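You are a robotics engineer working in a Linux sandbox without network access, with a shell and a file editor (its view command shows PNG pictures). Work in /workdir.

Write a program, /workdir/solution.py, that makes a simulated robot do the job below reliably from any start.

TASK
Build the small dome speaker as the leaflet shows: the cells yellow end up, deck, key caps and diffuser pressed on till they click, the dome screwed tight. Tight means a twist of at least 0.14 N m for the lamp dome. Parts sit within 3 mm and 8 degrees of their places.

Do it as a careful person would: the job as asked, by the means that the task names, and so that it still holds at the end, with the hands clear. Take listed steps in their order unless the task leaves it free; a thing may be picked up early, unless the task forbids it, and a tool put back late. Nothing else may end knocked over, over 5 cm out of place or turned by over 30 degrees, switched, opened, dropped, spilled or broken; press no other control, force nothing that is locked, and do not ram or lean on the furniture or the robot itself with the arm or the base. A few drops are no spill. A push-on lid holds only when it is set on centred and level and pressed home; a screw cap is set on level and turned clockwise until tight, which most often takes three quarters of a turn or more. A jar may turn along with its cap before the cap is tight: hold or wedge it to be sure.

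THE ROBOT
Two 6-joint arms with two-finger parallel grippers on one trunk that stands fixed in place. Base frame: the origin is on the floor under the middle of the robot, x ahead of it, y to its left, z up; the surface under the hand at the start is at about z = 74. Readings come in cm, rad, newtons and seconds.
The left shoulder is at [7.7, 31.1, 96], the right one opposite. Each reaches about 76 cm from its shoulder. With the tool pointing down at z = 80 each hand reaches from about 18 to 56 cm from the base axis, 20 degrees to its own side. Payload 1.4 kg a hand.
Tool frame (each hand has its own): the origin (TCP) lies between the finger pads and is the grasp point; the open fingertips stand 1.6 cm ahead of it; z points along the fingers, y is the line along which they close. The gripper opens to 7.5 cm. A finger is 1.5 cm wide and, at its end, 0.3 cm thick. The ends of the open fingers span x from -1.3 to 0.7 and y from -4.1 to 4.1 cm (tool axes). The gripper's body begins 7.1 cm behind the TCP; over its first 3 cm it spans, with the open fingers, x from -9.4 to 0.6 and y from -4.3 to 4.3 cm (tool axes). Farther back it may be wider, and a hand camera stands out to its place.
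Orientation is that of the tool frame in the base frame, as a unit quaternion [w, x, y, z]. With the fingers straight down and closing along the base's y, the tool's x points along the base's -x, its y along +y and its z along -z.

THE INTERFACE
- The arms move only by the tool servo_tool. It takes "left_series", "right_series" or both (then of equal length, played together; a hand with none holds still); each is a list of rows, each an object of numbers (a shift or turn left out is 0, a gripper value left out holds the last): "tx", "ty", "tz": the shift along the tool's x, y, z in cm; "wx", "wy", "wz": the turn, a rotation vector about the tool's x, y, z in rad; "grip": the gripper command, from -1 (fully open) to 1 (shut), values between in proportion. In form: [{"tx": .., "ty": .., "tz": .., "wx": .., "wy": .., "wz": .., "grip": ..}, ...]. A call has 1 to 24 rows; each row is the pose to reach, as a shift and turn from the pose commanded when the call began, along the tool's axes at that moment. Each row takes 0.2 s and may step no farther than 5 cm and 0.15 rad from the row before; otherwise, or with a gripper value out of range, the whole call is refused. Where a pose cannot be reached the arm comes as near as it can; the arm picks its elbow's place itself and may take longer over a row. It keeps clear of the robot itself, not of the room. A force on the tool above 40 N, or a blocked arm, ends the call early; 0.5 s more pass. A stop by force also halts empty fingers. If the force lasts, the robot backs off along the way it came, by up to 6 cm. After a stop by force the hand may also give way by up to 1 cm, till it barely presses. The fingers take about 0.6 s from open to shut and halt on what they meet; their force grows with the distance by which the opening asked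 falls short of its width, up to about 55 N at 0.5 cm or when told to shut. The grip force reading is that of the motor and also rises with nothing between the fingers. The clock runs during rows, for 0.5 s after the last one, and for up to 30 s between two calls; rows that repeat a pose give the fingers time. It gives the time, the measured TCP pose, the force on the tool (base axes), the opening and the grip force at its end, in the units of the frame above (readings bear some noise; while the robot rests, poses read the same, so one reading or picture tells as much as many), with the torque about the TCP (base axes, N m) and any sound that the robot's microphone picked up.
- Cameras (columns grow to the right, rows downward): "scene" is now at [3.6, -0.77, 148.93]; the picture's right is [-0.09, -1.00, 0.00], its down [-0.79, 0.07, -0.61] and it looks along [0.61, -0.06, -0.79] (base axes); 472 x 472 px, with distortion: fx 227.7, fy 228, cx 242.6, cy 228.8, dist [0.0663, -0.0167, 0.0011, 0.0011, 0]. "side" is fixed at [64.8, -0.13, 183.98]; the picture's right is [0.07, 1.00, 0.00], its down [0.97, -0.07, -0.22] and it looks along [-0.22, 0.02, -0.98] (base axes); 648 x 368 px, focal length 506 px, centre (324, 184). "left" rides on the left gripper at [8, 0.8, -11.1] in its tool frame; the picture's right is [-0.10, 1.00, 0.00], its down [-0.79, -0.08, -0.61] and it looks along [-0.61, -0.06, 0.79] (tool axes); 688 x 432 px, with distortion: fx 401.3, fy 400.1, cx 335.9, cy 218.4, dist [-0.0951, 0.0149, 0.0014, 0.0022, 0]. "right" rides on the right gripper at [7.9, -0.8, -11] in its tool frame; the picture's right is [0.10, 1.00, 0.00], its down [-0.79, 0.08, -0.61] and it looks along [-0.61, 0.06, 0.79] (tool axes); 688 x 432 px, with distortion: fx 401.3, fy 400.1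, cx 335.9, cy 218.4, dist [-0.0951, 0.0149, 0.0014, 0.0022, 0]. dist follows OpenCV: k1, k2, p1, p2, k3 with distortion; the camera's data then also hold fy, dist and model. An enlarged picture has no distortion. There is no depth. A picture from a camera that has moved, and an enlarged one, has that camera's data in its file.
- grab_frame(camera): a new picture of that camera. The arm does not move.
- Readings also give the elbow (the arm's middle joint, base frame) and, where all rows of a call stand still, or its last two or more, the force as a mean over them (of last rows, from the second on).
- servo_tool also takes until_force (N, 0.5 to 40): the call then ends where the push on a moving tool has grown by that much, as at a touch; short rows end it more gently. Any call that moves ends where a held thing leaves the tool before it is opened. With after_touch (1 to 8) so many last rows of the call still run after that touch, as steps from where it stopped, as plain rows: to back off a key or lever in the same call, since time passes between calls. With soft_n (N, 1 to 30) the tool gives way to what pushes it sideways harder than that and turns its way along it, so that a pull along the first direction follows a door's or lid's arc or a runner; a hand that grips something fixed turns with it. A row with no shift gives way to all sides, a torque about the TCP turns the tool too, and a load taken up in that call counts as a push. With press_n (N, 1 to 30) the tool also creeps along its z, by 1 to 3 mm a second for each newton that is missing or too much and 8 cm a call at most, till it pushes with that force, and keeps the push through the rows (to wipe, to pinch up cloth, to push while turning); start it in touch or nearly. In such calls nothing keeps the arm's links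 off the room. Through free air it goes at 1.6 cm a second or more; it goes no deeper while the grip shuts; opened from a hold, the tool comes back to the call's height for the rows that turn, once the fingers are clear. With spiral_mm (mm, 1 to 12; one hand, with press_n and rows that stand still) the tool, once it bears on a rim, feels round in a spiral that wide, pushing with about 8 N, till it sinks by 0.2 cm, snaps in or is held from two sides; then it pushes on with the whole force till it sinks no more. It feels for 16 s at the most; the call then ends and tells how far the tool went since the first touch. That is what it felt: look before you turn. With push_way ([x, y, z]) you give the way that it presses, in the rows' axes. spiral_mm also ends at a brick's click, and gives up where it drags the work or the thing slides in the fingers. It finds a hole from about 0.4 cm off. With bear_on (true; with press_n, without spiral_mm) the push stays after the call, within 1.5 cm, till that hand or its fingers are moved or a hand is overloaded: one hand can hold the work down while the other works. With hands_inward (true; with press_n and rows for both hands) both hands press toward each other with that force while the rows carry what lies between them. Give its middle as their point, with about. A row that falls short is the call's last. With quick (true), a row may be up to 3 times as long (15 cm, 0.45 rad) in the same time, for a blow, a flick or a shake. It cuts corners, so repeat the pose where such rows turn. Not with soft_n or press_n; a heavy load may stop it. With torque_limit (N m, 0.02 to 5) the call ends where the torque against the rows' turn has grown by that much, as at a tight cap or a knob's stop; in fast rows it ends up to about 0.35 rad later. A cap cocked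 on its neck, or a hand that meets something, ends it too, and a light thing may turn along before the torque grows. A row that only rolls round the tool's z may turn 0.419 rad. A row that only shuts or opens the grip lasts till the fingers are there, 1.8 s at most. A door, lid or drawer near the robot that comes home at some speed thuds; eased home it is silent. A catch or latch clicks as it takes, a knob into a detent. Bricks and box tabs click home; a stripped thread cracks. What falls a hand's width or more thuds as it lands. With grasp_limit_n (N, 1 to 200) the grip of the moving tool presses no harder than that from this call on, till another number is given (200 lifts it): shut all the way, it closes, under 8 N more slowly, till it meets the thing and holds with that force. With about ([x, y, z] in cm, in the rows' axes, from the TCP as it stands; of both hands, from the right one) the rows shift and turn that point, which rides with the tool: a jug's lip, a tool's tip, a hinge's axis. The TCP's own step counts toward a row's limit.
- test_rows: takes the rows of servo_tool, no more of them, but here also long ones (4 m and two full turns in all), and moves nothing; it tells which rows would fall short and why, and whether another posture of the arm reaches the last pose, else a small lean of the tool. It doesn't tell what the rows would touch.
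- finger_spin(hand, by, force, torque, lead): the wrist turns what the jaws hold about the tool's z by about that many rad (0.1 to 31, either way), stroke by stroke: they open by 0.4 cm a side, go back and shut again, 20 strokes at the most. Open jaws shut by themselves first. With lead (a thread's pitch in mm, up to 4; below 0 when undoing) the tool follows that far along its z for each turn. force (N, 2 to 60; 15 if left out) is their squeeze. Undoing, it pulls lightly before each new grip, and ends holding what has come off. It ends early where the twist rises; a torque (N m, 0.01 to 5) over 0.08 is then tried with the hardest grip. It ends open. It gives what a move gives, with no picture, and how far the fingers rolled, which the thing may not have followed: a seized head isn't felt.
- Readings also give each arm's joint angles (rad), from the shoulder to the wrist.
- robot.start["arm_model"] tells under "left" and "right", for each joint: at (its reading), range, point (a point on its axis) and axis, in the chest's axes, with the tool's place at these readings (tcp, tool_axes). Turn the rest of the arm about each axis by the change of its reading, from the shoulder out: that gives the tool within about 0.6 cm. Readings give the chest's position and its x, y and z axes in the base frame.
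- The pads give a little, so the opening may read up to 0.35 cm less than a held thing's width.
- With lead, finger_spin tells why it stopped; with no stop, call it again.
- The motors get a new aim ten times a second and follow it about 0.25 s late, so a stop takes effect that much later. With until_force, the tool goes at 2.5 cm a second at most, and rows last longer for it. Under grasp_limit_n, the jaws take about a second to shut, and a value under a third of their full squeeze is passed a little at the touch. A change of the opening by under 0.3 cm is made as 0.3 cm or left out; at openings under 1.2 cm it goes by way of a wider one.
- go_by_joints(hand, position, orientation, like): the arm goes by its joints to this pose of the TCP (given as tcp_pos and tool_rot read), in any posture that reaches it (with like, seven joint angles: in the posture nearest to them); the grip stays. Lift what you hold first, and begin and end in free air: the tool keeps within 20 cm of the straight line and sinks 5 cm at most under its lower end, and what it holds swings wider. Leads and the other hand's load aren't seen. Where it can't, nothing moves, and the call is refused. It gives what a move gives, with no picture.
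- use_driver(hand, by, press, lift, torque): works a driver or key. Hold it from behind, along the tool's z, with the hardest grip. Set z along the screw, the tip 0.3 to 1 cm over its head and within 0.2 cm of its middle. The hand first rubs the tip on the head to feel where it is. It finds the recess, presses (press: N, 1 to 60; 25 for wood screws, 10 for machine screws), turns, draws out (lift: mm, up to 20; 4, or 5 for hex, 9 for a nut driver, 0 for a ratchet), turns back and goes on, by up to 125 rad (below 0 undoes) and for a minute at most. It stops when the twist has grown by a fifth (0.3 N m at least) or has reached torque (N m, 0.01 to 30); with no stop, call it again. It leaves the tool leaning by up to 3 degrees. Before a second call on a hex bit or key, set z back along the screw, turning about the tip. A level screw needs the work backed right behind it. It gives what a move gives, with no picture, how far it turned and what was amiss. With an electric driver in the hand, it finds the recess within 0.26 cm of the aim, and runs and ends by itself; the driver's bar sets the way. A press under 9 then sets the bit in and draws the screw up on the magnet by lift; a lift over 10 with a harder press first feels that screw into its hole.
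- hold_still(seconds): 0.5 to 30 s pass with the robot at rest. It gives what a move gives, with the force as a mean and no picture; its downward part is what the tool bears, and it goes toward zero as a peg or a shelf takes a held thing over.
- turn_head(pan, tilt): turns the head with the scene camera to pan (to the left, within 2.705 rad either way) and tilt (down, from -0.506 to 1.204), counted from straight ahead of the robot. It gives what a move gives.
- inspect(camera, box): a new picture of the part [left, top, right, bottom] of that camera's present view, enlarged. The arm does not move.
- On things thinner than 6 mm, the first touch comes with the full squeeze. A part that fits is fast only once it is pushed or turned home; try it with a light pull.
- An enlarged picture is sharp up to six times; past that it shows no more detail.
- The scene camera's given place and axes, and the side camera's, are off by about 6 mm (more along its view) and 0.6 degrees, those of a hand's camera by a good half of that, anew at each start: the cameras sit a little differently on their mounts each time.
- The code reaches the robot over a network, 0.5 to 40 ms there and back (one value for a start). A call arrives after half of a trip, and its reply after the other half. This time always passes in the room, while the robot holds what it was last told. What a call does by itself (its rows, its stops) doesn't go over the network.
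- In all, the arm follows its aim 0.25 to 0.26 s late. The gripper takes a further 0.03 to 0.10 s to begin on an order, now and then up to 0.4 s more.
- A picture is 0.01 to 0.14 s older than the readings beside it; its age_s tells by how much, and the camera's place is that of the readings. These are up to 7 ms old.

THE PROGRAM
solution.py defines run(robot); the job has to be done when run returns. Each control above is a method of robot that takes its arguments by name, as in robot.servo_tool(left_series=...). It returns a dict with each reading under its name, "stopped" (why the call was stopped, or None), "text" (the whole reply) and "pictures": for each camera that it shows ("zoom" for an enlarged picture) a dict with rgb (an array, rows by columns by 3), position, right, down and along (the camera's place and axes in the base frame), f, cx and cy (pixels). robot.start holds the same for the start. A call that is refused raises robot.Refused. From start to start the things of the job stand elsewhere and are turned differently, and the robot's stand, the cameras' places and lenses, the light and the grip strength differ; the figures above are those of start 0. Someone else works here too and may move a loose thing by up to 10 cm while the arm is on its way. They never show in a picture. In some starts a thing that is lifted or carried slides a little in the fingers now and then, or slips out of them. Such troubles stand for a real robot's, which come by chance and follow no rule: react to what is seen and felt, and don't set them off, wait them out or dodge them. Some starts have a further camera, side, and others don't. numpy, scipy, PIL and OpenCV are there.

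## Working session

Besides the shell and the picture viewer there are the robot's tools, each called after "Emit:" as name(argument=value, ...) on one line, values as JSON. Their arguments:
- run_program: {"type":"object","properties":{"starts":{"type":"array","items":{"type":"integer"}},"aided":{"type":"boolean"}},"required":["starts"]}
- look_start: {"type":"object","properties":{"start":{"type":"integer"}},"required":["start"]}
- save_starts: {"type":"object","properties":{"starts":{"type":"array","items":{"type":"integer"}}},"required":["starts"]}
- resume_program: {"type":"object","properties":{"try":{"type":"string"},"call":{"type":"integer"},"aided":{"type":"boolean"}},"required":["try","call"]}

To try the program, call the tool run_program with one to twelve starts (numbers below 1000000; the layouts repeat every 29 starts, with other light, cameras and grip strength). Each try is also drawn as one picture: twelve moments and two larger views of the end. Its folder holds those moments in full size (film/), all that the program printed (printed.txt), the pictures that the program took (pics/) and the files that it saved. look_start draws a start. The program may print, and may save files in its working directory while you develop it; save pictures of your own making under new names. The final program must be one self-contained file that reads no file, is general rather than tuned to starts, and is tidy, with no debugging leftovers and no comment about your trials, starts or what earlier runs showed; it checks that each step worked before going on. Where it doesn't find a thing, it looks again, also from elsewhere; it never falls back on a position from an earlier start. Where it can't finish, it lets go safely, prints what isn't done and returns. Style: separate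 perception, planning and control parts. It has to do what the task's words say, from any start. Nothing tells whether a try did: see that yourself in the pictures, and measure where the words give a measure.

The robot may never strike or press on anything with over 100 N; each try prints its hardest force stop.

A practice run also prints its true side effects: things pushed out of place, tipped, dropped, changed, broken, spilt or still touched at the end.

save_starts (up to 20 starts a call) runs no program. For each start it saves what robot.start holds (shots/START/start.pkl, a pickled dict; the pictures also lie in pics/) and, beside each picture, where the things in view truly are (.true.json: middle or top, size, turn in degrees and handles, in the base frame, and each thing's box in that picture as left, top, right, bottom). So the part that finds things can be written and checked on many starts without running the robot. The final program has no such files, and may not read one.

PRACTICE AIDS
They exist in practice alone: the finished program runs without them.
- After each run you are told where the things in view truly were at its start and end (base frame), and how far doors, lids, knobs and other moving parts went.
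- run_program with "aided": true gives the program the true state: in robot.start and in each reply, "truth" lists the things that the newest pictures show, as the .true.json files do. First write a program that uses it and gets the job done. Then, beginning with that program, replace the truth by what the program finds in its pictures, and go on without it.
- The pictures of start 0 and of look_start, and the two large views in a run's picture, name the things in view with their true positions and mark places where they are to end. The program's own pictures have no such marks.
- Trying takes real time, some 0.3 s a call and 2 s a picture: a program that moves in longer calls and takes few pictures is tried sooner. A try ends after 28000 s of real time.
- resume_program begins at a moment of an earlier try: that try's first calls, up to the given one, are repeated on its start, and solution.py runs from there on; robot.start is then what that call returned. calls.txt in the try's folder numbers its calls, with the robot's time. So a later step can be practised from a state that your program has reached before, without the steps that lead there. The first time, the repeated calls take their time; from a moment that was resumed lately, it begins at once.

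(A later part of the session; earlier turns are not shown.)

```bash
cd /workdir && cat src/25_world*
```

```text
class Belief:
    """A Kalman filter over named groups of small errors."""

    def __init__(self):
        self.mean, self.covariance, self.slots = np.zeros(0), np.zeros((0, 0)), {}

    def __getitem__(self, key):
        return self.mean[self.slots[key]]

    def renew(self, key, covariance, kept=0.0):
        """Keeps a share of what is known of a group of errors and draws the rest anew."""
        if key not in self.slots:
            self.slots[key] = slice(len(self.mean), len(self.mean) + len(covariance))
            self.mean, self.covariance = (np.pad(a, (0, len(covariance))) for a in (self.mean, self.covariance))
        slot = self.slots[key]
        self.mean[slot] *= kept
        self.covariance[slot] *= kept
        self.covariance[:, slot] *= kept
        self.loosen(key, (1 - kept ** 2) * covariance)

    def loosen(self, key, covariance):
        self.covariance[self.slots[key], self.slots[key]] += covariance

    def predict(self, camera, node):
        """The pose of a node in a camera's frame, and its covariance."""
        frame, slopes = self._linearised(camera, node)
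        return frame, slopes @ self.covariance @ slopes.T

    def surprise(self, camera, node, seen, information):
        """The squared miss of a pose that was seen, in standard deviations."""
        frame, spread = self.predict(camera, node)
        miss = difference(frame, seen)
        return miss @ np.linalg.solve(np.eye(6) + information @ spread, information) @ miss

    def update(self, camera, node, seen, information):
        before = self.mean.copy()
        for _ in range(3):
            frame, slopes = self._linearised(camera, node)
            miss = difference(frame, seen) + slopes @ (self.mean - before)
            cross = self.covariance @ slopes.T
            gain = cross @ np.linalg.solve(np.eye(6) + information @ slopes @ cross, information)
            self.mean = before + gain @ miss
            if np.abs(miss).max() < 0.02:
                break
        self.covariance -= gain @ cross.T
        self.covariance = (self.covariance + self.covariance.T) / 2

    def _linearised(self, camera, node):
        frame, slopes = inverse(camera.pose()) @ node.pose(), np.zeros((6, len(self.mean)))
        for key in set(camera.keys() + node.keys()):
            for i in range(self.slots[key].start, self.slots[key].stop):
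                self.mean[i] += 1e-5
                slopes[:, i] = difference(frame, inverse(camera.pose()) @ node.pose()) / 1e-5
                self.mean[i] -= 1e-5
        return frame, slopes


class Node:
    """Something whose pose hangs on that of a parent (None for the base), with an uncertain error."""

    def __init__(self, belief, parent=None, frame=np.eye(4), spread=np.zeros((6, 6))):
        self.belief = belief
        self.attach(parent, frame, spread)

    def attach(self, parent, frame, spread):
        self.parent, self.frame = parent, frame
        self.belief.renew(self, spread)

    def local(self):
        return nudged(self.frame, self.belief[self])

    def pose(self):
        return self.parent.pose() @ self.local() if self.parent else self.local()

    def keys(self):
        return [self] + (self.parent.keys() if self.parent else [])


class Hand(Node):
    """What is known of one arm: its readings, and how far its tool truly lies from them."""

    WOBBLE = variances(0.035, 0.035, 0.035, 0.0012, 0.0012, 0.0012)   # what joint offsets don't explain
    PLAY = 0.0021                                                     # of the first joint, either way

    def __init__(self, belief, start, side):
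        super().__init__(belief, spread=self.WOBBLE)
        self.side, self.kinematics, self.slack = side, Kinematics(start, side), 0.0
        belief.renew((self, "joints"), variances(0.02, 0.02, 0.02, 0.06, 0.06, 0.06, 0.001))
        self.joints = np.array(start[side + "_joint angles"], float)[Kinematics.JOINTS]
        self.reading = self._tool_reading(start)
        self.take(start)
        self.lens = View(start["pictures"][side])
        self.camera = Node(belief, self, inverse(self.reading) @ self.lens.frame,
                           variances(0.3, 0.3, 0.5, 0.006, 0.006, 0.006))
        self.fingers, self.has_seen_fingers = Node(belief, self), False

    def _tool_reading(self, reply):
        w, x, y, z = reply[self.side + "_tool_rot"]
        return pose(reply[self.side + "_tcp_pos"], Rotation.from_quat([x, y, z, w]).as_matrix())

    def take(self, reply):
        self.gap, self.gripping = reply[self.side + "_finger_gap"], reply[self.side + "_gripper_force"] > 5
        self.force, self.torque = np.array(reply[self.side + "_ft_force"]), np.array(reply[self.side + "_torque"])
        self.move_to(self._tool_reading(reply), np.array(reply[self.side + "_joint angles"])[Kinematics.JOINTS])

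    def move_to(self, reading, guess):
        joints = self.kinematics.solve(reading, guess)
        joints = guess if joints is None else joints
        step = difference(self.reading, reading)
        travel = max(np.linalg.norm(step[:3]) + 15 * np.linalg.norm(step[3:]) - 0.05, 0.0)
        self.belief.renew(self, self.WOBBLE, np.exp(-travel / 12))
        self.slack = float(np.clip(self.slack + (joints[0] - self.joints[0]) / self.PLAY, -1, 1))
        self.reading, self.joints = reading, joints

    def unsettle(self):
        """Allows for the joints' offsets having been misjudged."""
        self.belief.loosen((self, "joints"), variances(0.002, 0.002, 0.002, 0.004, 0.004, 0.004, 0))

    def offsets(self):
        """True joint angles less those that are read."""
        errors = self.belief[self, "joints"]
        return errors[:6] - np.eye(6)[0] * self.slack * (self.PLAY + errors[6])

    def pose(self):
        return nudged(self.kinematics.forward(self.joints + self.offsets())[0], self.belief[self])

    def keys(self):
        return [self, (self, "joints")]

    def joints_for(self, tool, guess=None):
        """The joint readings at which the tool truly has this pose, or None."""
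        joints = self.kinematics.solve(nudged(tool, -self.belief[self]), guess)
        return None if joints is None else joints - self.offsets()


class Part(Node):
    """One part. Its parent is the table, a hand or the foot; without one it has not been found."""

    def __init__(self, belief, design):
        super().__init__(belief)
        self.design, self.name, self.shape = design, design.name, design.shape
        self.done = False
        self.has_fallen = False     # and has not been seen standing since
        self.lean = 0.0             # in which it has last rested: none, a quarter or half a turn
        self.false_leads = []       # places where it was taken to be and was not
        self.misses = []            # the headings of the grips that have failed on it
        self.beyond = []            # the hands that have failed to reach it

    def whole(self):
        """What moves when the part is pushed: the part itself, or the foot once it has been fitted."""
        return self.parent if self.done and isinstance(self.parent, Part) else self

    def is_known(self):
        return self.parent is not None and (not isinstance(self.parent, Part) or self.parent.is_known())

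    def lose(self):
        self.has_fallen |= isinstance(self.parent, Hand)
        self.whole().parent = None

    def rests(self):
        """The poses in which the part may rest on the origin of the table top, or on a tray there."""
        ways = [[(yaw_of(self.pose()), 0.0)], [(turn * DEG, QUARTER) for turn in range(0, 360, 30)], [(0.0, np.pi)]]
        return [self.shape.resting((0, 0, TRAY_FLOOR / 2), *way)
                for way in sum(ways[:1 + self.has_fallen * self.design.topples], [])]

    def tilt_doubt(self):
        """A flat part that has fallen may be propped up by a tray's rim."""
        return 0.12 if self.has_fallen and not self.design.topples else 0.004

    def width(self, grip=None):
        """What lies between the jaws in a grip, by default the one that holds the part."""
        along = self.local()[1, 2] if grip is None else grip[2, 1]
        return self.shape.height if abs(along) > 0.7 else self.design.width

    def depth(self, tool):
        """How far the fingertips reach down past the top of the part at a pose of the tool."""
        return apply(self.pose(), self.shape.corners())[:, 2].max() - apply(tool, FINGERTIP)[2]

    def middle(self):
        return apply(self.pose(), (0, 0, self.shape.height / 2))

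    def is_seated(self, proud=0.0):
        """Whether the part is in its place on the foot, or at most proud over it."""
        miss = self.local()[:3, 3] - self.design.seat
        return (isinstance(self.parent, Part) and np.hypot(*miss[:2]) < 0.25 and -0.35 < miss[2] < proud + 0.25
                and lean_of(self.local()) < 5 * DEG)

    def doubt(self, *sigmas):
        """Allows for the part having shifted along, and turned about, its parent's axes."""
        pivot = np.array([0, 0, 1.0]) if isinstance(self.parent, Hand) else self.local()[:3, 3]
        self.belief.loosen(self, spread_about(self.local(), pivot, sigmas))

    def unsettle(self):
        """Allows for the part having slid in the fingers, on the table or off its seat."""
        if isinstance(self.parent, Hand):
            self.doubt(0.4, 0.05, 0.4, 0.05, 0.15, 0.05)
        elif isinstance(self.whole().parent, Part):
            self.doubt(0.3, 0.3, 0.8, 0.1, 0.1, 0.1)
        else:
            self.whole().doubt(0.8, 0.8, 0.1, 0, 0, 0.15)


class World:
    """The parts and hands as the cameras have seen them."""

    def __init__(self, robot):
        self.robot, self.belief = robot, Belief()
        self.table = Node(self.belief, None, upright(0, 0, TABLE), variances(0, 0, 0.3, 0, 0, 0))
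        self.hands = {side: Hand(self.belief, robot.start, side) for side in ("left", "right")}
        self.parts = [Part(self.belief, design) for design in designs()]
        self.foot = self.parts[0]
        self.head, self.head_lens = None, None
        self._speaker = Part(self.belief, replace(self.foot.design, name="speaker"))

    def take(self, reply):
        for hand in self.hands.values():
            hand.take(reply)

    def known(self, but=()):
        return [part for part in self.parts if part.is_known() and part not in but]

    def held_by(self, hand):
        return next((part for part in self.parts if part.parent is hand), None)

    def speaker(self):
        """All that has been built, as one thing to look for."""
        speaker = self._speaker
        speaker.shape, speaker.done = foot_shape(), True
        for part in self.parts[1:]:
            if part.done:
                speaker.shape.add(part.shape, np.array([*part.design.seat[:2], part.local()[2, 3]]))
        speaker.attach(self.foot, np.eye(4), variances(0.05, 0.05, 0.05, 0.005, 0.005, 0.01))
        return speaker

    def seat(self, part):
        return self.foot.pose() @ pose(part.design.seat)

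    def headroom(self, part):
        """How far over its seat a part clears all that has been built."""
        return max(part.design.entry, self.speaker().shape.height - part.design.seat[2]) if self.foot.done else 0.0

    def rest(self, part, frame, shift, turn):
        """Takes a part to lie loose at this pose, give or take a shift (cm) and a turn about the vertical."""
        if part.whole() is not part:
            part, frame = self.foot, frame @ inverse(part.local())
        local, tilt = inverse(self.table.pose()) @ frame, part.tilt_doubt()
        part.lean = round(lean_of(local) / QUARTER) * QUARTER
        part.attach(self.table, local,
                    spread_about(local, local[:3, 3], (shift, shift, 0.13 + 5 * tilt, tilt, tilt, turn)))

    def hold(self, part, hand, grip):
        """Takes a part to be clamped by a hand, whose jaws have centred it."""
        local = inverse(hand.pose()) @ part.pose()
        local[1, 3] -= apply(local, apply(grip, (0, 0, 1)))[1]
        part.attach(hand, local, spread_about(local, np.array([0, 0, 1.0]), (0.08, 0.03, 0.08, 0.02, 0.03, 0.03)))

    def settle(self, part, place):
        """Takes a part to have been let go on its seat."""
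        local = upright(*part.design.seat, yaw_of(inverse(self.foot.pose()) @ place))
        part.attach(self.foot, local, variances(0.05, 0.05, 0.3, 0.015, 0.015, 0.02))
        self.foot.doubt(0.1, 0.1, 0, 0, 0, 0.02)

    # ---- searching the table

    def head_views(self):
        """Enlarged pictures of the head camera that cover the table, each with the camera."""
        if self.head is None:
            self.robot.turn_head(pan=-0.1, tilt=1.0)
            self.head_lens = View(self.robot.grab_frame(camera="scene")["pictures"]["scene"])
            self.head = Node(self.belief, None, self.head_lens.frame, variances(0.6, 0.6, 1.0, 0.01, 0.01, 0.01))
        views = []
        for x, y in ((48, 36), (48, 9), (48, -18), (48, -46), (28, 24), (28, -4), (28, -32)):
            spot = apply(inverse(self.head_lens.frame), (x, y, TABLE + 2))
            pixel, half = self.head_lens.project(spot), self.head_lens.focal[0] * 20 / spot[2]
            views.append((self._enlarged("scene", pixel - half, pixel + half), self.head))
        return views

    def is_still_there(self, part, views):
        view, camera = most_central([(view, camera.pose(), camera) for view, camera in views], part.middle())[::2]
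        return self.sight(camera, view, part) > 0

    def find(self, part, views, least_promise=0.22, spots=tuple(product(range(24, 72, 9), range(-66, 56, 9)))):
        """Searches the table for a part in some (view, camera) pairs; tells whether it was found."""
        others = [(other.shape, other.pose()) for other in self.known(but=[part])]
        matches = search_table([(view, camera.pose()) for view, camera in views], part.shape, spots,
                               part.rests(), part.tilt_doubt(), others)

        def promise(entry):
            middle = apply(entry[1], (0, 0, part.shape.height / 2))
            refuted = sum(np.hypot(*(middle - lead)[:2]) < 2.5 for lead in part.false_leads)
            return entry[0].merit() * 0.7 ** refuted * (middle[0] < 69)

        best = max(matches, key=promise, default=None)
        if best is None or promise(best) < least_promise:
            return False
        match, place = best
        self.rest(part, part.shape.at_rest(place, TABLE + TRAY_FLOOR / 2), 2.0, 0.2)
        self._accept(dict(views)[match.view], part, match)
        return True

    # ---- looking at what is known

    def _enlarged(self, camera, low, high):
        box = [round(float(value), 1) for value in (*low, *high)]
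        return View(self.robot.inspect(camera=camera, box=box)["pictures"]["zoom"])

    def picture(self, hand, points, margin):
        """A picture of a hand's camera, enlarged to hold these points with a margin (cm) around them."""
        seen = apply(inverse(hand.camera.pose()), points)
        pixels, scale = hand.lens.project(seen), hand.lens.focal[0] / max(np.median(seen[:, 2]), 8)
        size = np.array([hand.lens.width, hand.lens.height], float)
        low, high = np.clip(pixels.min(0) - margin * scale, 0, size), np.clip(pixels.max(0) + margin * scale, 0, size)
        half = size / 2 * min(1.0, max(((high - low) / size).max(), scale / 70, 1 / 6))
        middle = np.clip((low + high) / 2, half, size - half)
        view = self._enlarged(hand.side, middle - half, middle + half)
        hand.move_to(view.frame @ inverse(hand.camera.frame), hand.joints)
        return view

    def overview(self, hand):
        return self._enlarged(hand.side, (0, 0), (hand.lens.width, hand.lens.height)), hand.camera

    def picture_of(self, hand, parts):
        doubt = max(np.trace(self.belief.predict(hand.camera, part)[1][:3, :3]) for part in parts) ** 0.5
        points = np.concatenate([apply(part.pose(), part.shape.corners()) for part in parts])
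        return self.picture(hand, points, 0.6 + 2 * doubt)

    def sight(self, camera, view, part, matcher=Match, wide=True):
        """Looks for a part where a picture should show it, then around there, and learns from it.

        Returns how much of it should show, as a number below zero if it is not there.
        """
        scenery, whole, showing = self._scenery(camera, part), part.whole(), 0.0
        trusted = self.belief.mean.copy(), self.belief.covariance.copy(), whole.frame
        # A part in the fingers or on the speaker may be in deep shade, where clear edges have to do without colour.
        near = 0.3, 0.18, 10, np.inf if part.parent is self.table else 0.48
        for least_score, least_merit, least_samples, clear_score in (near, (0.4, 0.28, 25, np.inf))[:1 + wide]:
            frame, spread = self.belief.predict(camera, part)
            leeway = 2 * spread + variances(0.08, 0.08, 0.08, 0.012, 0.012, 0.02)
            match = matcher(view, part.shape, frame, leeway, scenery)
            if match.samples < least_samples:
                break
            showing = showing or match.samples
            if match.score > clear_score or match.score > least_score and match.merit() > least_merit:
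                if whole.parent is self.table:
                    self._follow(part, camera.pose() @ match.frame, np.sqrt(np.trace(spread[:3, :3])))
                if self._accept(camera, part, match):
                    return showing
                if camera.parent:
                    camera.parent.unsettle()
            part.unsettle()
        self.belief.mean, self.belief.covariance, whole.frame = trusted
        return -showing

    def _follow(self, part, seen, doubt):
        """Takes a loose part to have been moved if it shows far from where it was."""
        was = part.pose()
        turn = yaw_of(seen @ inverse(was))
        if np.hypot(*(seen - was)[:2, 3]) > max(1.5, 1.7 * doubt) or abs(turn) > 0.15:
            self.rest(part, pose((*seen[:2, 3], was[2, 3]), rot((0, 0, turn)) @ was[:3, :3]), 2.0, 0.2)

    def look(self, hand, part, matcher=Match):
        return self.sight(hand.camera, self.picture_of(hand, [part]), part, matcher) > 0

    def look_how_it_rests(self, hand, part):
        view = self.picture(hand, apply(part.pose(), part.shape.corners()), 2.5)
        return self.find(part, [(view, hand.camera)], spots=[part.middle()[:2]])

    def look_at_fingers(self, hand):
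        """Learns where the camera sits on the hand."""
        tips = [(x, y * (hand.gap / 2 + 1), z) for z, x, _, _ in FINGER[:2] for y in (-1, 1)]
        view = self.picture(hand, apply(hand.pose(), tips), 1.5)
        frame, spread = self.belief.predict(hand.camera, hand.fingers)
        shape = fingers_shape(hand.gap)
        matches = [Match(view, shape, shifted(frame, (0, 0, depth)), spread) for depth in np.linspace(-1.5, 1.5, 7)]
        best = max(matches, key=lambda match: match.score)
        best = Match(view, shape, best.frame, spread / 4)
        hand.has_seen_fingers = best.score > 0.5 and self._accept(hand.camera, hand.fingers, best)

    def sight_fingers(self, camera, view, hand):
        frame, spread = self.belief.predict(camera, hand.fingers)
        others = [(part.shape, inverse(camera.pose()) @ part.pose()) for part in self.known()
                  if np.linalg.norm(part.middle() - hand.pose()[:3, 3]) < 14]
        match = Match(view, fingers_shape(hand.gap), frame, 2 * spread + variances(*[0.03] * 3, *[0.002] * 3), others)
        return match.score > 0.3 and self._accept(camera, hand.fingers, match)

    def _scenery(self, camera, part):
        """What else may show in a picture of a part, in the camera's frame."""
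        back, here = inverse(camera.pose()), part.middle()
        bodies = [(fingers_shape(hand.gap), back @ hand.pose()) for hand in self.hands.values()
                  if np.linalg.norm(hand.pose()[:3, 3] - here) < 16 or hand is camera.parent]
        own = [each for each in self.parts if each is part or each.done and part is self._speaker]
        return bodies + [(other.shape, back @ other.pose()) for other in self.known(but=own)
                         if np.linalg.norm(other.middle() - here) < 9 + other.shape.radius + part.shape.radius]

    def _accept(self, camera, node, match):
        """Learns from a match, unless it goes against what is known."""
        ray, size = inverse(match.frame)[:3, 3], match.shape.radius
        noise = variances(0.012, 0.012, 0.012, *[0.002 + 0.012 / size] * 3)
        noise[:3, :3] += np.outer(ray, ray) * (0.002 + 0.008 / size) ** 2
        information = 0.3 * match.information
        information = np.linalg.solve(np.eye(6) + information @ noise, information)
        if self.belief.surprise(camera, node, match.frame, information) > 35:
            return False
        self.belief.update(camera, node, match.frame, information)
        return True
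```

```bash
cd /workdir && cat src/30_plan* src/40_control*
```

```text
# ======================================================================
# Planning
# ======================================================================

FAR_EDGE = 73.0     # the hands stay short of the leaflet and of what stands behind the trays
SAG = 1.2           # how far below its way a moving hand may hang
STRAY = 15.0        # the radius that is kept clear around the place from which the speaker has gone
TAKE_SPARE, LEAVE_SPARE = 0.6, 0.35     # between each open jaw and the part


@lru_cache(maxsize=64)
def hand_balls(gap):
    """The gripper, its wrist and its camera as balls (x, y, z, radius) in the tool's frame."""
    balls = []
    for z in (1.55, 1.2, 0.8, 0.3, -0.3, -1.1, -1.9, -2.7, -3.5, -4.3, -5.0, -6.0, -6.9):
        front, inner, outer = (np.interp(-z, -FINGER[:, 0], FINGER[:, i]) for i in (1, 2, 3))
        for x in np.linspace(front, FINGER_BACK, 2 + int((FINGER_BACK - front) / 0.5)):
            balls += [(x, side * (gap / 2 + y), z, 0.0) for side in (-1, 1)
                      for y in np.linspace(max(inner, 0), outer, 2 + int((outer - inner) / 1.2))]
    balls += [(x, y, -8.4, 1.6) for x in np.linspace(-8.4, -0.4, 6) for y in np.linspace(-3.6, 3.6, 6)]
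    balls += [(-4.4, 0, z, 4.2) for z in (-12, -16, -20, -24)]
    balls += [(8.6, y, -12.2, 3.0) for y in (-0.8, 0.8)] + [(3.5, 0, -13, 2.0)]
    return np.array(balls)


def part_balls(part):
    """Points on the rims of a part, in its own frame."""
    balls = []
    for x, y, _, radius, bottom, top in part.design.solids:
        angles = np.linspace(0, 2 * np.pi, 6 + int(6 * radius), endpoint=False)
        for z in np.linspace(bottom, top, 2 + int((top - bottom) / 2)):
            balls += [(x + radius * np.cos(a), y + radius * np.sin(a), z, 0.0) for a in angles]
    return np.array(balls)


def moved_balls(frame, balls):
    return np.c_[apply(frame, balls[:, :3]), balls[:, 3]]


class Room:
    """The free space around one hand."""

    def __init__(self, world, hand, without=None):
        things = [(part.pose(), part.design.solids) for part in world.known(but=[without]) if part.parent is not hand]
        if world.foot.done and not world.foot.is_known():
            things.append((world.table.pose() @ world.foot.local(), [(0, 0, 0, STRAY, 0, world.speaker().shape.height)]))
        self.things = [(place, inverse(place), np.array(solids, float).T) for place, solids in things]
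        self.table = world.table.pose()[2, 3]
        other, = (each for each in world.hands.values() if each is not hand)
        elbow, wrist = other.kinematics.forward(other.joints)[2][2:4]
        gripper = hand_balls(other.gap)
        gripper = np.r_[gripper[gripper[:, 3] > 0], gripper[gripper[:, 3] == 0][::12] + (0, 0, 0, 0.7)]
        self.other_arm = np.r_[moved_balls(other.pose(), gripper), np.c_[np.linspace(elbow, wrist, 7), np.full(7, 5.0)]]

    def clearance(self, balls, floor):
        """How far some balls keep from everything, a plane at floor over the table included."""
        points, radii = balls[:, :3], balls[:, 3]
        least = (points[:, 2] - 1.3 * radii).min() - self.table - floor
        low, high = points[:, :2].min(0), points[:, :2].max(0)
        for place, back, (x, y, inner, outer, bottom, top) in self.things:
            if np.maximum(low - place[:2, 3], place[:2, 3] - high).max() < outer.max() + 6:
                local = apply(back, points)
                ring = np.hypot(local[:, :1] - x, local[:, 1:2] - y)
                side = np.maximum(np.where(inner > 0, inner - ring, -np.inf), ring - outer)
                over = np.maximum(bottom - local[:, 2:], local[:, 2:] - top)
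                distance = np.hypot(np.maximum(side, 0), np.maximum(over, 0)) + np.minimum(np.maximum(side, over), 0)
                least = min(least, (distance.min(1) - radii).min())
        coarse = np.r_[balls[radii > 0], balls[::10]]
        apart = cdist(coarse[:, :3], self.other_arm[:, :3]) - coarse[:, 3:] - self.other_arm[:, 3]
        return min(least, apart.min() - 2.0, FAR_EDGE - (points[:, 0] + radii).max())


def is_folded(hand, tool):
    """Whether the hand's camera would come close to its own shoulder."""
    return np.hypot(*(apply(tool, (8.6, 0, -12.2))[:2] - hand.kinematics.base)) < 10.0


def strain(hand, tool):
    """A cost for the arm's posture at a pose of its tool; infinite where it cannot get there."""
    joints = hand.joints_for(tool)
    if joints is None:
        return np.inf
    spare = np.minimum(joints - hand.kinematics.limits[:, 0], hand.kinematics.limits[:, 1] - joints)
    spare[2] -= 0.25
    if spare.min() < 0.04 or is_folded(hand, tool):
        return np.inf
    return float((np.maximum(0, 1 - spare / 0.4) ** 2).sum() * 2 + 0.12 * joints[5] ** 2 + (joints[4] - np.pi / 2) ** 2)


def grip_pose(design, heading, tilt, side):
    """The tool's pose in a standing part's frame when it holds the part."""
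    rotation = hand_rotation(heading, tilt)
    spot = {"foot": (side * POST_X, 0, 0), "grille": 4.55 * side * rotation[:, 1]}.get(design.name, (0, 0, 0))
    pad = FINGERTIP + (0.5 * np.sin(tilt) - 0.1, 0, 0)
    height = design.grip_height + max((FINGER_BACK - pad[0]) * np.sin(tilt), 0)
    return pose(np.array(spot) + (0, 0, height) - rotation @ pad, rotation)


def standing_grips(design):
    """The grips on a standing part, each with a cost."""
    sides = (-1, 1) if design.name in ("foot", "grille") else (1,)
    headings, tilts = np.arange(0, 360, 90 if design.name == "board" else 10) * DEG, np.arange(0, 45, 4) * DEG
    return [(grip_pose(design, heading, tilt, side), 6 * (tilt - 0.07) ** 2)
            for side, heading, tilt in product(sides, headings, tilts)]


def fallen_grips(part, quarters, tilts):
    """Grips on the middle of a fallen part, each with a cost: across it at even quarter turns, else on its ends."""
    place, half = part.pose(), min(part.shape.radius, part.shape.height / 2)
    grips = []
    for quarter, tilt in product(quarters, np.array(tilts) * DEG):
        rotation = hand_rotation(heading_of(place) + quarter * QUARTER, tilt)
        past = np.clip((half - 0.25 - FINGER_BACK * abs(np.sin(tilt))) / np.cos(tilt), 0, 0.7)
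        grip = inverse(place) @ pose(part.middle() - rotation @ (FINGERTIP - (0, 0, past)), rotation)
        if part.width(grip) < FULL_GAP - 2 * TAKE_SPARE:
            # What has rolled against a rim leaves room for the fingers only at its ends.
            grips.append((grip, 2 * tilt ** 2 + (quarter % 2 == 0)))
    return grips


def opening(width, spare):
    return float(np.clip(width + 2 * spare, 1.4, FULL_GAP))


@dataclass
class Transfer:
    """How a part gets to a goal: the tool's pose on the part, and the part's pose in the end."""

    grip: np.ndarray
    goal: np.ndarray


def plan_transfer(world, hand, part, goals, grips=None):
    """The best way for a hand to take a part and set it at a goal, or None. Goals and grips come with costs."""
    start, headroom, known = part.pose(), world.headroom(part), {}
    taking, leaving = (Room(world, hand), TAKE_SPARE), (Room(world, hand, without=part), LEAVE_SPARE)

    def cost_at(tool, width, lift, room, spare):
        key = spare, width, (tool.round(2) + 0.0).tobytes()
        if key not in known:
            known[key] = strain(hand, tool)
            if np.isfinite(known[key]):
                clearance = room.clearance(moved_balls(tool, hand_balls(opening(width, spare))), 0.0)
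                known[key] += 4 * max(0.0, 1 - clearance / 0.6) ** 2 if clearance > 0.1 else np.inf
            if np.isfinite(known[key]):
                known[key] += 0.3 * strain(hand, shifted(tool, (0, 0, lift + 3.0)))
        return known[key]

    takes = []
    for grip, cost in grips or standing_grips(part.design):
        tool = start @ grip
        alike = np.cos(heading_of(tool) - np.array(part.misses))
        cost += 3 * (abs(alike) > 0.85).sum() + (alike > 0.85).sum()
        takes.append((cost + cost_at(tool, part.width(grip), part.depth(tool), *taking), grip))
    best, least = None, np.inf
    for take_cost, grip in sorted(takes, key=lambda take: take[0])[:60]:
        for goal, goal_cost in goals:
            if take_cost + goal_cost < least:
                cost = take_cost + goal_cost + cost_at(goal @ grip, part.width(grip), headroom, *leaving)
                if cost < least:
                    best, least = Transfer(grip, goal), cost
    return best


def has_room(world, part, spot):
    return all(np.hypot(*(other.middle() - spot)[:2]) > other.shape.radius + part.shape.radius + 4
               for other in world.known(but=[part]))


def sites(world):
    """Goals for the foot, where both hands reach it well and its cups face the robot."""
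    spot = min(product((32, 29), (0, -4, 4, -8, 8), [world.table.pose()[2, 3]]),
               key=lambda each: (not has_room(world, world.foot, each), np.hypot(each[0] - 32, each[1])))
    return [(upright(*spot, (turn - 80) * DEG), (turn / 40) ** 2) for turn in range(-170, 181, 10)]


def seats(world, part):
    """Goals for a part on the speaker."""
    turns = (0,) if part.design.keyed else range(0, 360, 10)
    return [(world.seat(part) @ upright(0, 0, 0, turn * DEG), 0.0) for turn in turns]


def free_spots(world, hand, part, lean):
    """Goals on the bare table between the robot and the trays, where a part has room.

    A part that does not stand yet points square to the arm, since the hand tilts best that way.
    """
    side = np.sign(hand.kinematics.base[1])
    spots = [(x, side * y, world.table.pose()[2, 3]) for x in (29, 26) for y in (20, 26, 14, 32)]
    spots = [spot for spot in spots if has_room(world, part, spot)][:3]
    return [(part.shape.resting(spot, hand.kinematics.bearing(spot) + turn, lean),
             rank + 5 * abs(np.cos(turn)) * (lean > 1)) for rank, spot in enumerate(spots)
            for turn in np.arange(0, 360, 30) * DEG]


def plan_clearing(world, hand, part):
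    """How a hand takes a fallen part from above and lays it on a free spot, or None."""
    grips = fallen_grips(part, range(4), range(-10, 31, 5))
    return plan_transfer(world, hand, part, free_spots(world, hand, part, part.lean), grips)


def plan_righting(world, hand, part):
    """How a hand tips a fallen part a quarter turn toward standing, or so far that it drops the rest; or None."""
    tipping = np.arctan2(2 * part.shape.radius, part.shape.height)
    goals = [(goal, cost + 5 * share) for share in (0, 0.2, 0.4, 0.6)
             for goal, cost in free_spots(world, hand, part, part.lean - QUARTER + share * tipping)]
    grips = fallen_grips(part, (0, 2), (*range(-39, -24, 3), *range(27, 49, 3)))
    return plan_transfer(world, hand, part, goals, grips)


def plan_spot(world, hand, part):
    """Where a hand can set down the part that it holds in the way that it has rested, or None."""
    room, balls = Room(world, hand), hand_balls(opening(part.width(), LEAVE_SPARE))
    grip, goals = inverse(part.local()), free_spots(world, hand, part, part.lean)
    for place, _ in sorted(goals, key=lambda goal: goal[1] + strain(hand, goal[0] @ grip)):
        if room.clearance(moved_balls(place @ grip, balls), 0.0) > -0.2:
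            return place
    return None


def plan_stroke(world, hand, part):
    """The upright grip from which a hand can turn a part farthest clockwise, and that angle."""
    room, balls, step = Room(world, hand, without=part), hand_balls(FULL_GAP), 5 * DEG
    best, free = (None, 0.0), 0
    for heading in np.arange(-2 * np.pi, 2 * np.pi, step):
        grip = grip_pose(part.design, heading, 0.0, 1)
        tool = part.pose() @ grip
        is_free = strain(hand, tool) < 1.2 and room.clearance(moved_balls(tool, balls), 0.0) > 0.3
        free = free + 1 if is_free else 0
        if (free - 1) * step > best[1]:
            best = grip, (free - 1) * step
    return best


def view_pose(point, rotation, distance, angle=22 * DEG):
    """A pose of the tool from which its camera sees a point clear of the fingers."""
    return pose(point - rotation @ (8 - distance * np.sin(angle), 0, distance * np.cos(angle) - 11), rotation)


def plan_view(world, hand, point, distance, turn, tilt):
    """A free pose from which a hand's camera sees a point, or None.

    The hand is tilted by about tilt, and turned by about turn from the way that its arm points.
    """
    room, balls, heading = Room(world, hand), hand_balls(FULL_GAP), hand.kinematics.bearing(point) + turn
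    options = [(abs(swing) / 20 + abs(lean) / 10 + back / 4, swing, lean, back) for swing in range(-120, 121, 20)
               for lean in (-20, -10, 0, 10, 20, 30) for back in (0, 3, 6, 10)]
    for _, swing, lean, back in sorted(options):
        tool = view_pose(point, hand_rotation(heading + swing * DEG, tilt + lean * DEG), distance + back)
        if strain(hand, tool) < 4 and room.clearance(moved_balls(tool, balls), TRAY_RIM) > 2:
            return tool
    return None


def interpolate(hand, start, goal, stride):
    """Tool poses and joint readings on an arc about the arm's base; None if out of reach."""
    first, last = hand.joints_for(start), hand.joints_for(goal)
    if first is None or last is None:
        return None
    length = max(np.linalg.norm((goal - start)[:3, 3]), 32 * np.linalg.norm(difference(start, goal)[3:]),
                 28 * np.abs(last - first).max())
    path, base, limits = [], hand.kinematics.base, hand.kinematics.limits
    ends = np.array([(np.hypot(*(end[:2, 3] - base)), hand.kinematics.bearing(end[:3, 3]), end[2, 3])
                     for end in (start, goal)])
    for share in np.linspace(0, 1, 2 + int(length / stride))[1:]:
        blend = first + share * (last - first) + hand.offsets()
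        radius, bearing, z = ends[0] + share * (ends[1] - ends[0])
        tool = pose((base[0] + radius * np.cos(bearing), base[1] + radius * np.sin(bearing), z),
                    hand.kinematics.forward(blend)[0][:3, :3])
        joints = hand.joints_for(tool, blend)
        if joints is None or (joints < limits[:, 0]).any() or (joints > limits[:, 1]).any():
            return None
        path.append((tool, joints))
    return path


def plan_route(world, hand, goal, gap):
    """The lowest free way for a hand and its load: up, across and down. Returns its corners, or None."""
    start, room = hand.pose(), Room(world, hand)
    load = world.held_by(hand)
    balls = np.concatenate([hand_balls(hand.gap), hand_balls(gap)[::3]]
                           + ([moved_balls(load.local(), part_balls(load))] if load else []))

    def clearance(tool, sag=0.0):
        return room.clearance(moved_balls(shifted(tool, (0, 0, -sag)), balls), TRAY_RIM - 0.5)

    def is_free(first, last, margin, sag=0.0):
        path = interpolate(hand, first, last, 1.2)
        return path is not None and all(clearance(tool, sag) >= margin for tool, _ in path[::2] + path[1::2])

    def corners_over(end, sag):
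        margin, inward = min(1.0, clearance(end) - 0.2), np.r_[unit(hand.kinematics.base - end[:2, 3]), 0]
        for height in (0, 1.5, 3, 5, 7.5, 10, 13, 17):
            for pull in (0, 3, 6):
                corner = shifted(end, pull * inward + (0, 0, height))
                if np.isfinite(strain(hand, corner)) or not height + pull:
                    if clearance(corner, sag) >= 1.0 and is_free(end, corner, margin):
                        yield height + pull, corner
                    break

    for sag in (SAG, SAG / 2):
        pairs = [(a + b, up, down) for (a, up), (b, down) in product(corners_over(start, sag), corners_over(goal, sag))]
        for _, up, down in sorted(pairs, key=lambda pair: pair[0]):
            if is_free(up, down, 1.0, sag):
                return [up, down, goal]
    return None


# ======================================================================
# Control
# ======================================================================

class Trouble(Exception):
    """A step has not worked."""


class Arm:
    """Moves one soft arm. The poses given to it are true poses of its tool."""

    ROW = ("tx", "ty", "tz", "wx", "wy", "wz")
    STIFFNESS = 100.0 * np.array([70, 70, 66, 12, 10, 10])      # N cm for a rad of each joint
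    FRICTION_LAG = 0.35                                         # how far the tool trails its command

    def __init__(self, world, side):
        self.world, self.hand = world, world.hands[side]
        self.command = self.hand.reading
        self.heard = ""

    def play(self, commands, grip=None, **options):
        """Runs through some commanded poses; tells whether the arm went to the end."""
        poses, last = [], self.command
        for command in commands:
            step = difference(last, command)
            count = 1 + int(max(np.linalg.norm(step[:3]) / 4.5, np.linalg.norm(step[3:]) / 0.12))
            poses += [nudged(last, step * (i + 1) / count) for i in range(count)]
            last = command
        for first in range(0, len(poses), 16):
            batch = poses[first:first + 16]
            rows = [dict(zip(self.ROW, difference(self.command, each).tolist())) for each in batch]
            if grip is not None:
                rows = [row | {"grip": grip} for row in rows]
            try:
                reply = self.world.robot.servo_tool(**{self.hand.side + "_series": rows}, **options)
            except self.world.robot.Refused as refusal:
                raise Trouble(f"a move was refused: {refusal}") from refusal
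            self.world.take(reply)
            self.heard += reply["text"]
            cut_short = reply["stopped"] or "out of reach" in reply["text"]
            self.command = self.hand.reading if cut_short else batch[-1]
            if cut_short:
                return False
        return True

    # ---- the gripper

    def set_gap(self, gap):
        self.play([self.command], grip=float(np.clip(1 - 2 * gap / FULL_GAP, -1, 1)))

    def clamp(self, force):
        self.play([self.command], grip=1.0, grasp_limit_n=force)

    # ---- free motion

    def travel(self, goal, gap=None):
        """Goes to a pose around whatever is in the way, and sets the jaws to a gap."""
        corners = plan_route(self.world, self.hand, goal, gap or self.hand.gap)
        if corners is None:
            raise Trouble(f"the {self.hand.side} hand has no free way")
        start = self.hand.pose()
        for corner, stride in zip(corners, (2.0, 3.0, 1.5)):
            if np.abs(corner - start).max() > 1e-6:
                path = interpolate(self.hand, start, corner, stride)
                commands = [self.hand.kinematics.forward(joints)[0] for _, joints in path]
                if not self.play(commands):
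                    raise Trouble(f"the {self.hand.side} hand was stopped on its way")
                self.command = nudged(self.command, 0.4 * difference(self.command, self.hand.reading))
            if gap and abs(gap - self.hand.gap) > 0.25:
                self.set_gap(gap)
            start = corner
        self.come_to_rest()

    def come_to_rest(self):
        """Waits till the arm stands still, since a picture is a little older than its readings."""
        for _ in range(4):
            before = self.hand.joints
            self.play([self.command])
            if np.abs(self.hand.joints - before).max() < 0.003:
                break

    def move_toward(self, tool, rows=1):
        """Moves the command by as much as the tool lies from a pose."""
        joints = self.hand.joints_for(tool, self.hand.joints)
        if joints is None:
            raise Trouble(f"the {self.hand.side} hand cannot reach")
        self._move_command(self.hand.kinematics.forward(joints)[0], rows)

    def _move_command(self, wanted, rows):
        reading = self.hand.reading
        goal = pose(self.command[:3, 3] + (wanted - reading)[:3, 3],
                    wanted[:3, :3] @ reading[:3, :3].T @ self.command[:3, :3])
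        step = difference(self.command, goal)
        if not self.play([nudged(self.command, step * (i + 1) / rows) for i in range(rows)]):
            raise Trouble(f"the {self.hand.side} hand was stopped")

    def rise(self, height):
        """Goes straight up, slowly."""
        self.move_toward(shifted(self.hand.pose(), (0, 0, height + 2 * self.FRICTION_LAG)), 2 + int(height / 0.8))

    # ---- motion close to things

    def steer(self, goal, point):
        """Brings a point of the tool right over where it lies at the goal, without going down."""
        for _ in range(5):
            miss = apply(goal, point) - apply(self.hand.pose(), point)
            if np.hypot(*miss[:2]) < 0.15 and np.linalg.norm(difference(self.hand.pose(), goal)[3:]) < 1.5 * DEG:
                break
            self.move_toward(shifted(goal, (0, 0, -miss[2])), 1 + int(np.hypot(*miss[:2])))

    def lower(self, goal, point, height, step=0.25, gain=0.6):
        """Steers a point of the tool down to a height over where it lies at the goal.

        Ends early where something holds the tool up. Returns the height that is left over the goal.
        """
        lost, allowance = 0.0, 0.7 + 2 * self.FRICTION_LAG
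        while True:
            now = self.hand.pose()
            spot = apply(now, point)
            miss = apply(goal, point) - spot
            left = -miss[2] - height
            if left < 0.06 or lost > allowance and (self.hand.reading - self.command)[2, 3] > 0.8:
                return -miss[2]
            drop = float(np.clip(left, 0.12, max(step, 0.4 * left) if lost < 0.3 else step))
            turn = rot(gain * rotvec(goal[:3, :3] @ now[:3, :3].T))
            self.move_toward(pose(spot + (*gain * miss[:2], -drop), turn @ now[:3, :3]) @ pose(-point),
                             1 + int(drop / 0.5))
            sunk = spot[2] - apply(self.hand.pose(), point)[2]
            lost = max(0.0, lost + drop - sunk)
            if sunk > 0.6 * drop and allowance > 0.7:
                lost, allowance = 0.0, 0.7

    def _bearing(self, joints, point, force):
        """The command that makes a point of the tool push straight down while the joints stay as they are."""
        tool, jacobian, _ = self.hand.kinematics.forward(joints + self.hand.offsets())
        push = np.array([0, 0, -force])
        yielding = jacobian.T @ np.r_[push, np.cross(tool[:3, :3] @ point, push)] / self.STIFFNESS
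        return self.hand.kinematics.forward(joints + yielding)[0]

    def ease(self):
        """Takes the push off whatever the tool bears on."""
        sunk = self.hand.reading[2, 3] - self.command[2, 3]
        self.play([nudged(self.command, share * difference(self.command, self.hand.reading))
                   for share in np.linspace(0, 1, 2 + int(max(sunk, 0) / 1.5))[1:]])

    def press(self, point, forces, done):
        """Pushes a point of the tool straight down with growing force till done() says so."""
        joints, trim = self.hand.joints, inverse(self.hand.reading) @ self.command
        for force in forces:
            if done():
                break
            step = difference(self.command, self._bearing(joints, point, force) @ trim)
            if not self.play([nudged(self.command, share * step) for share in (0.5, 1, 1)]):
                break
        self.ease()
        return done()

    def twist(self, axis, sweep, push, torque):
        """Turns the tool clockwise about the vertical through a point, pushing down, till it meets a torque.

        Returns the torque that it met at the end.
        """
        tool = self.hand.pose()
        point = apply(inverse(tool), axis)

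        def go_through(*angles):
            joints = [self.hand.joints_for(turned_about(tool, axis, -each), self.hand.joints) for each in angles]
            return all(each is not None for each in joints) and self.play([self._bearing(each, point, push)
                                                                           for each in joints])

        angle, felt, moving = 0.0, [0.0] * 3, go_through(0, 0, 0)
        while moving and angle < sweep and np.mean(felt) < torque:
            step = min(float(np.clip(0.7 * (torque - felt[-1]), 0.03, 0.2)), 0.03 + angle, 0.01 + sweep - angle)
            moving = go_through(angle + step / 2, angle + step)
            angle, felt = angle + step, felt[1:] + [self.hand.torque[2]]
        self.ease()
        return float(np.mean(felt))
```

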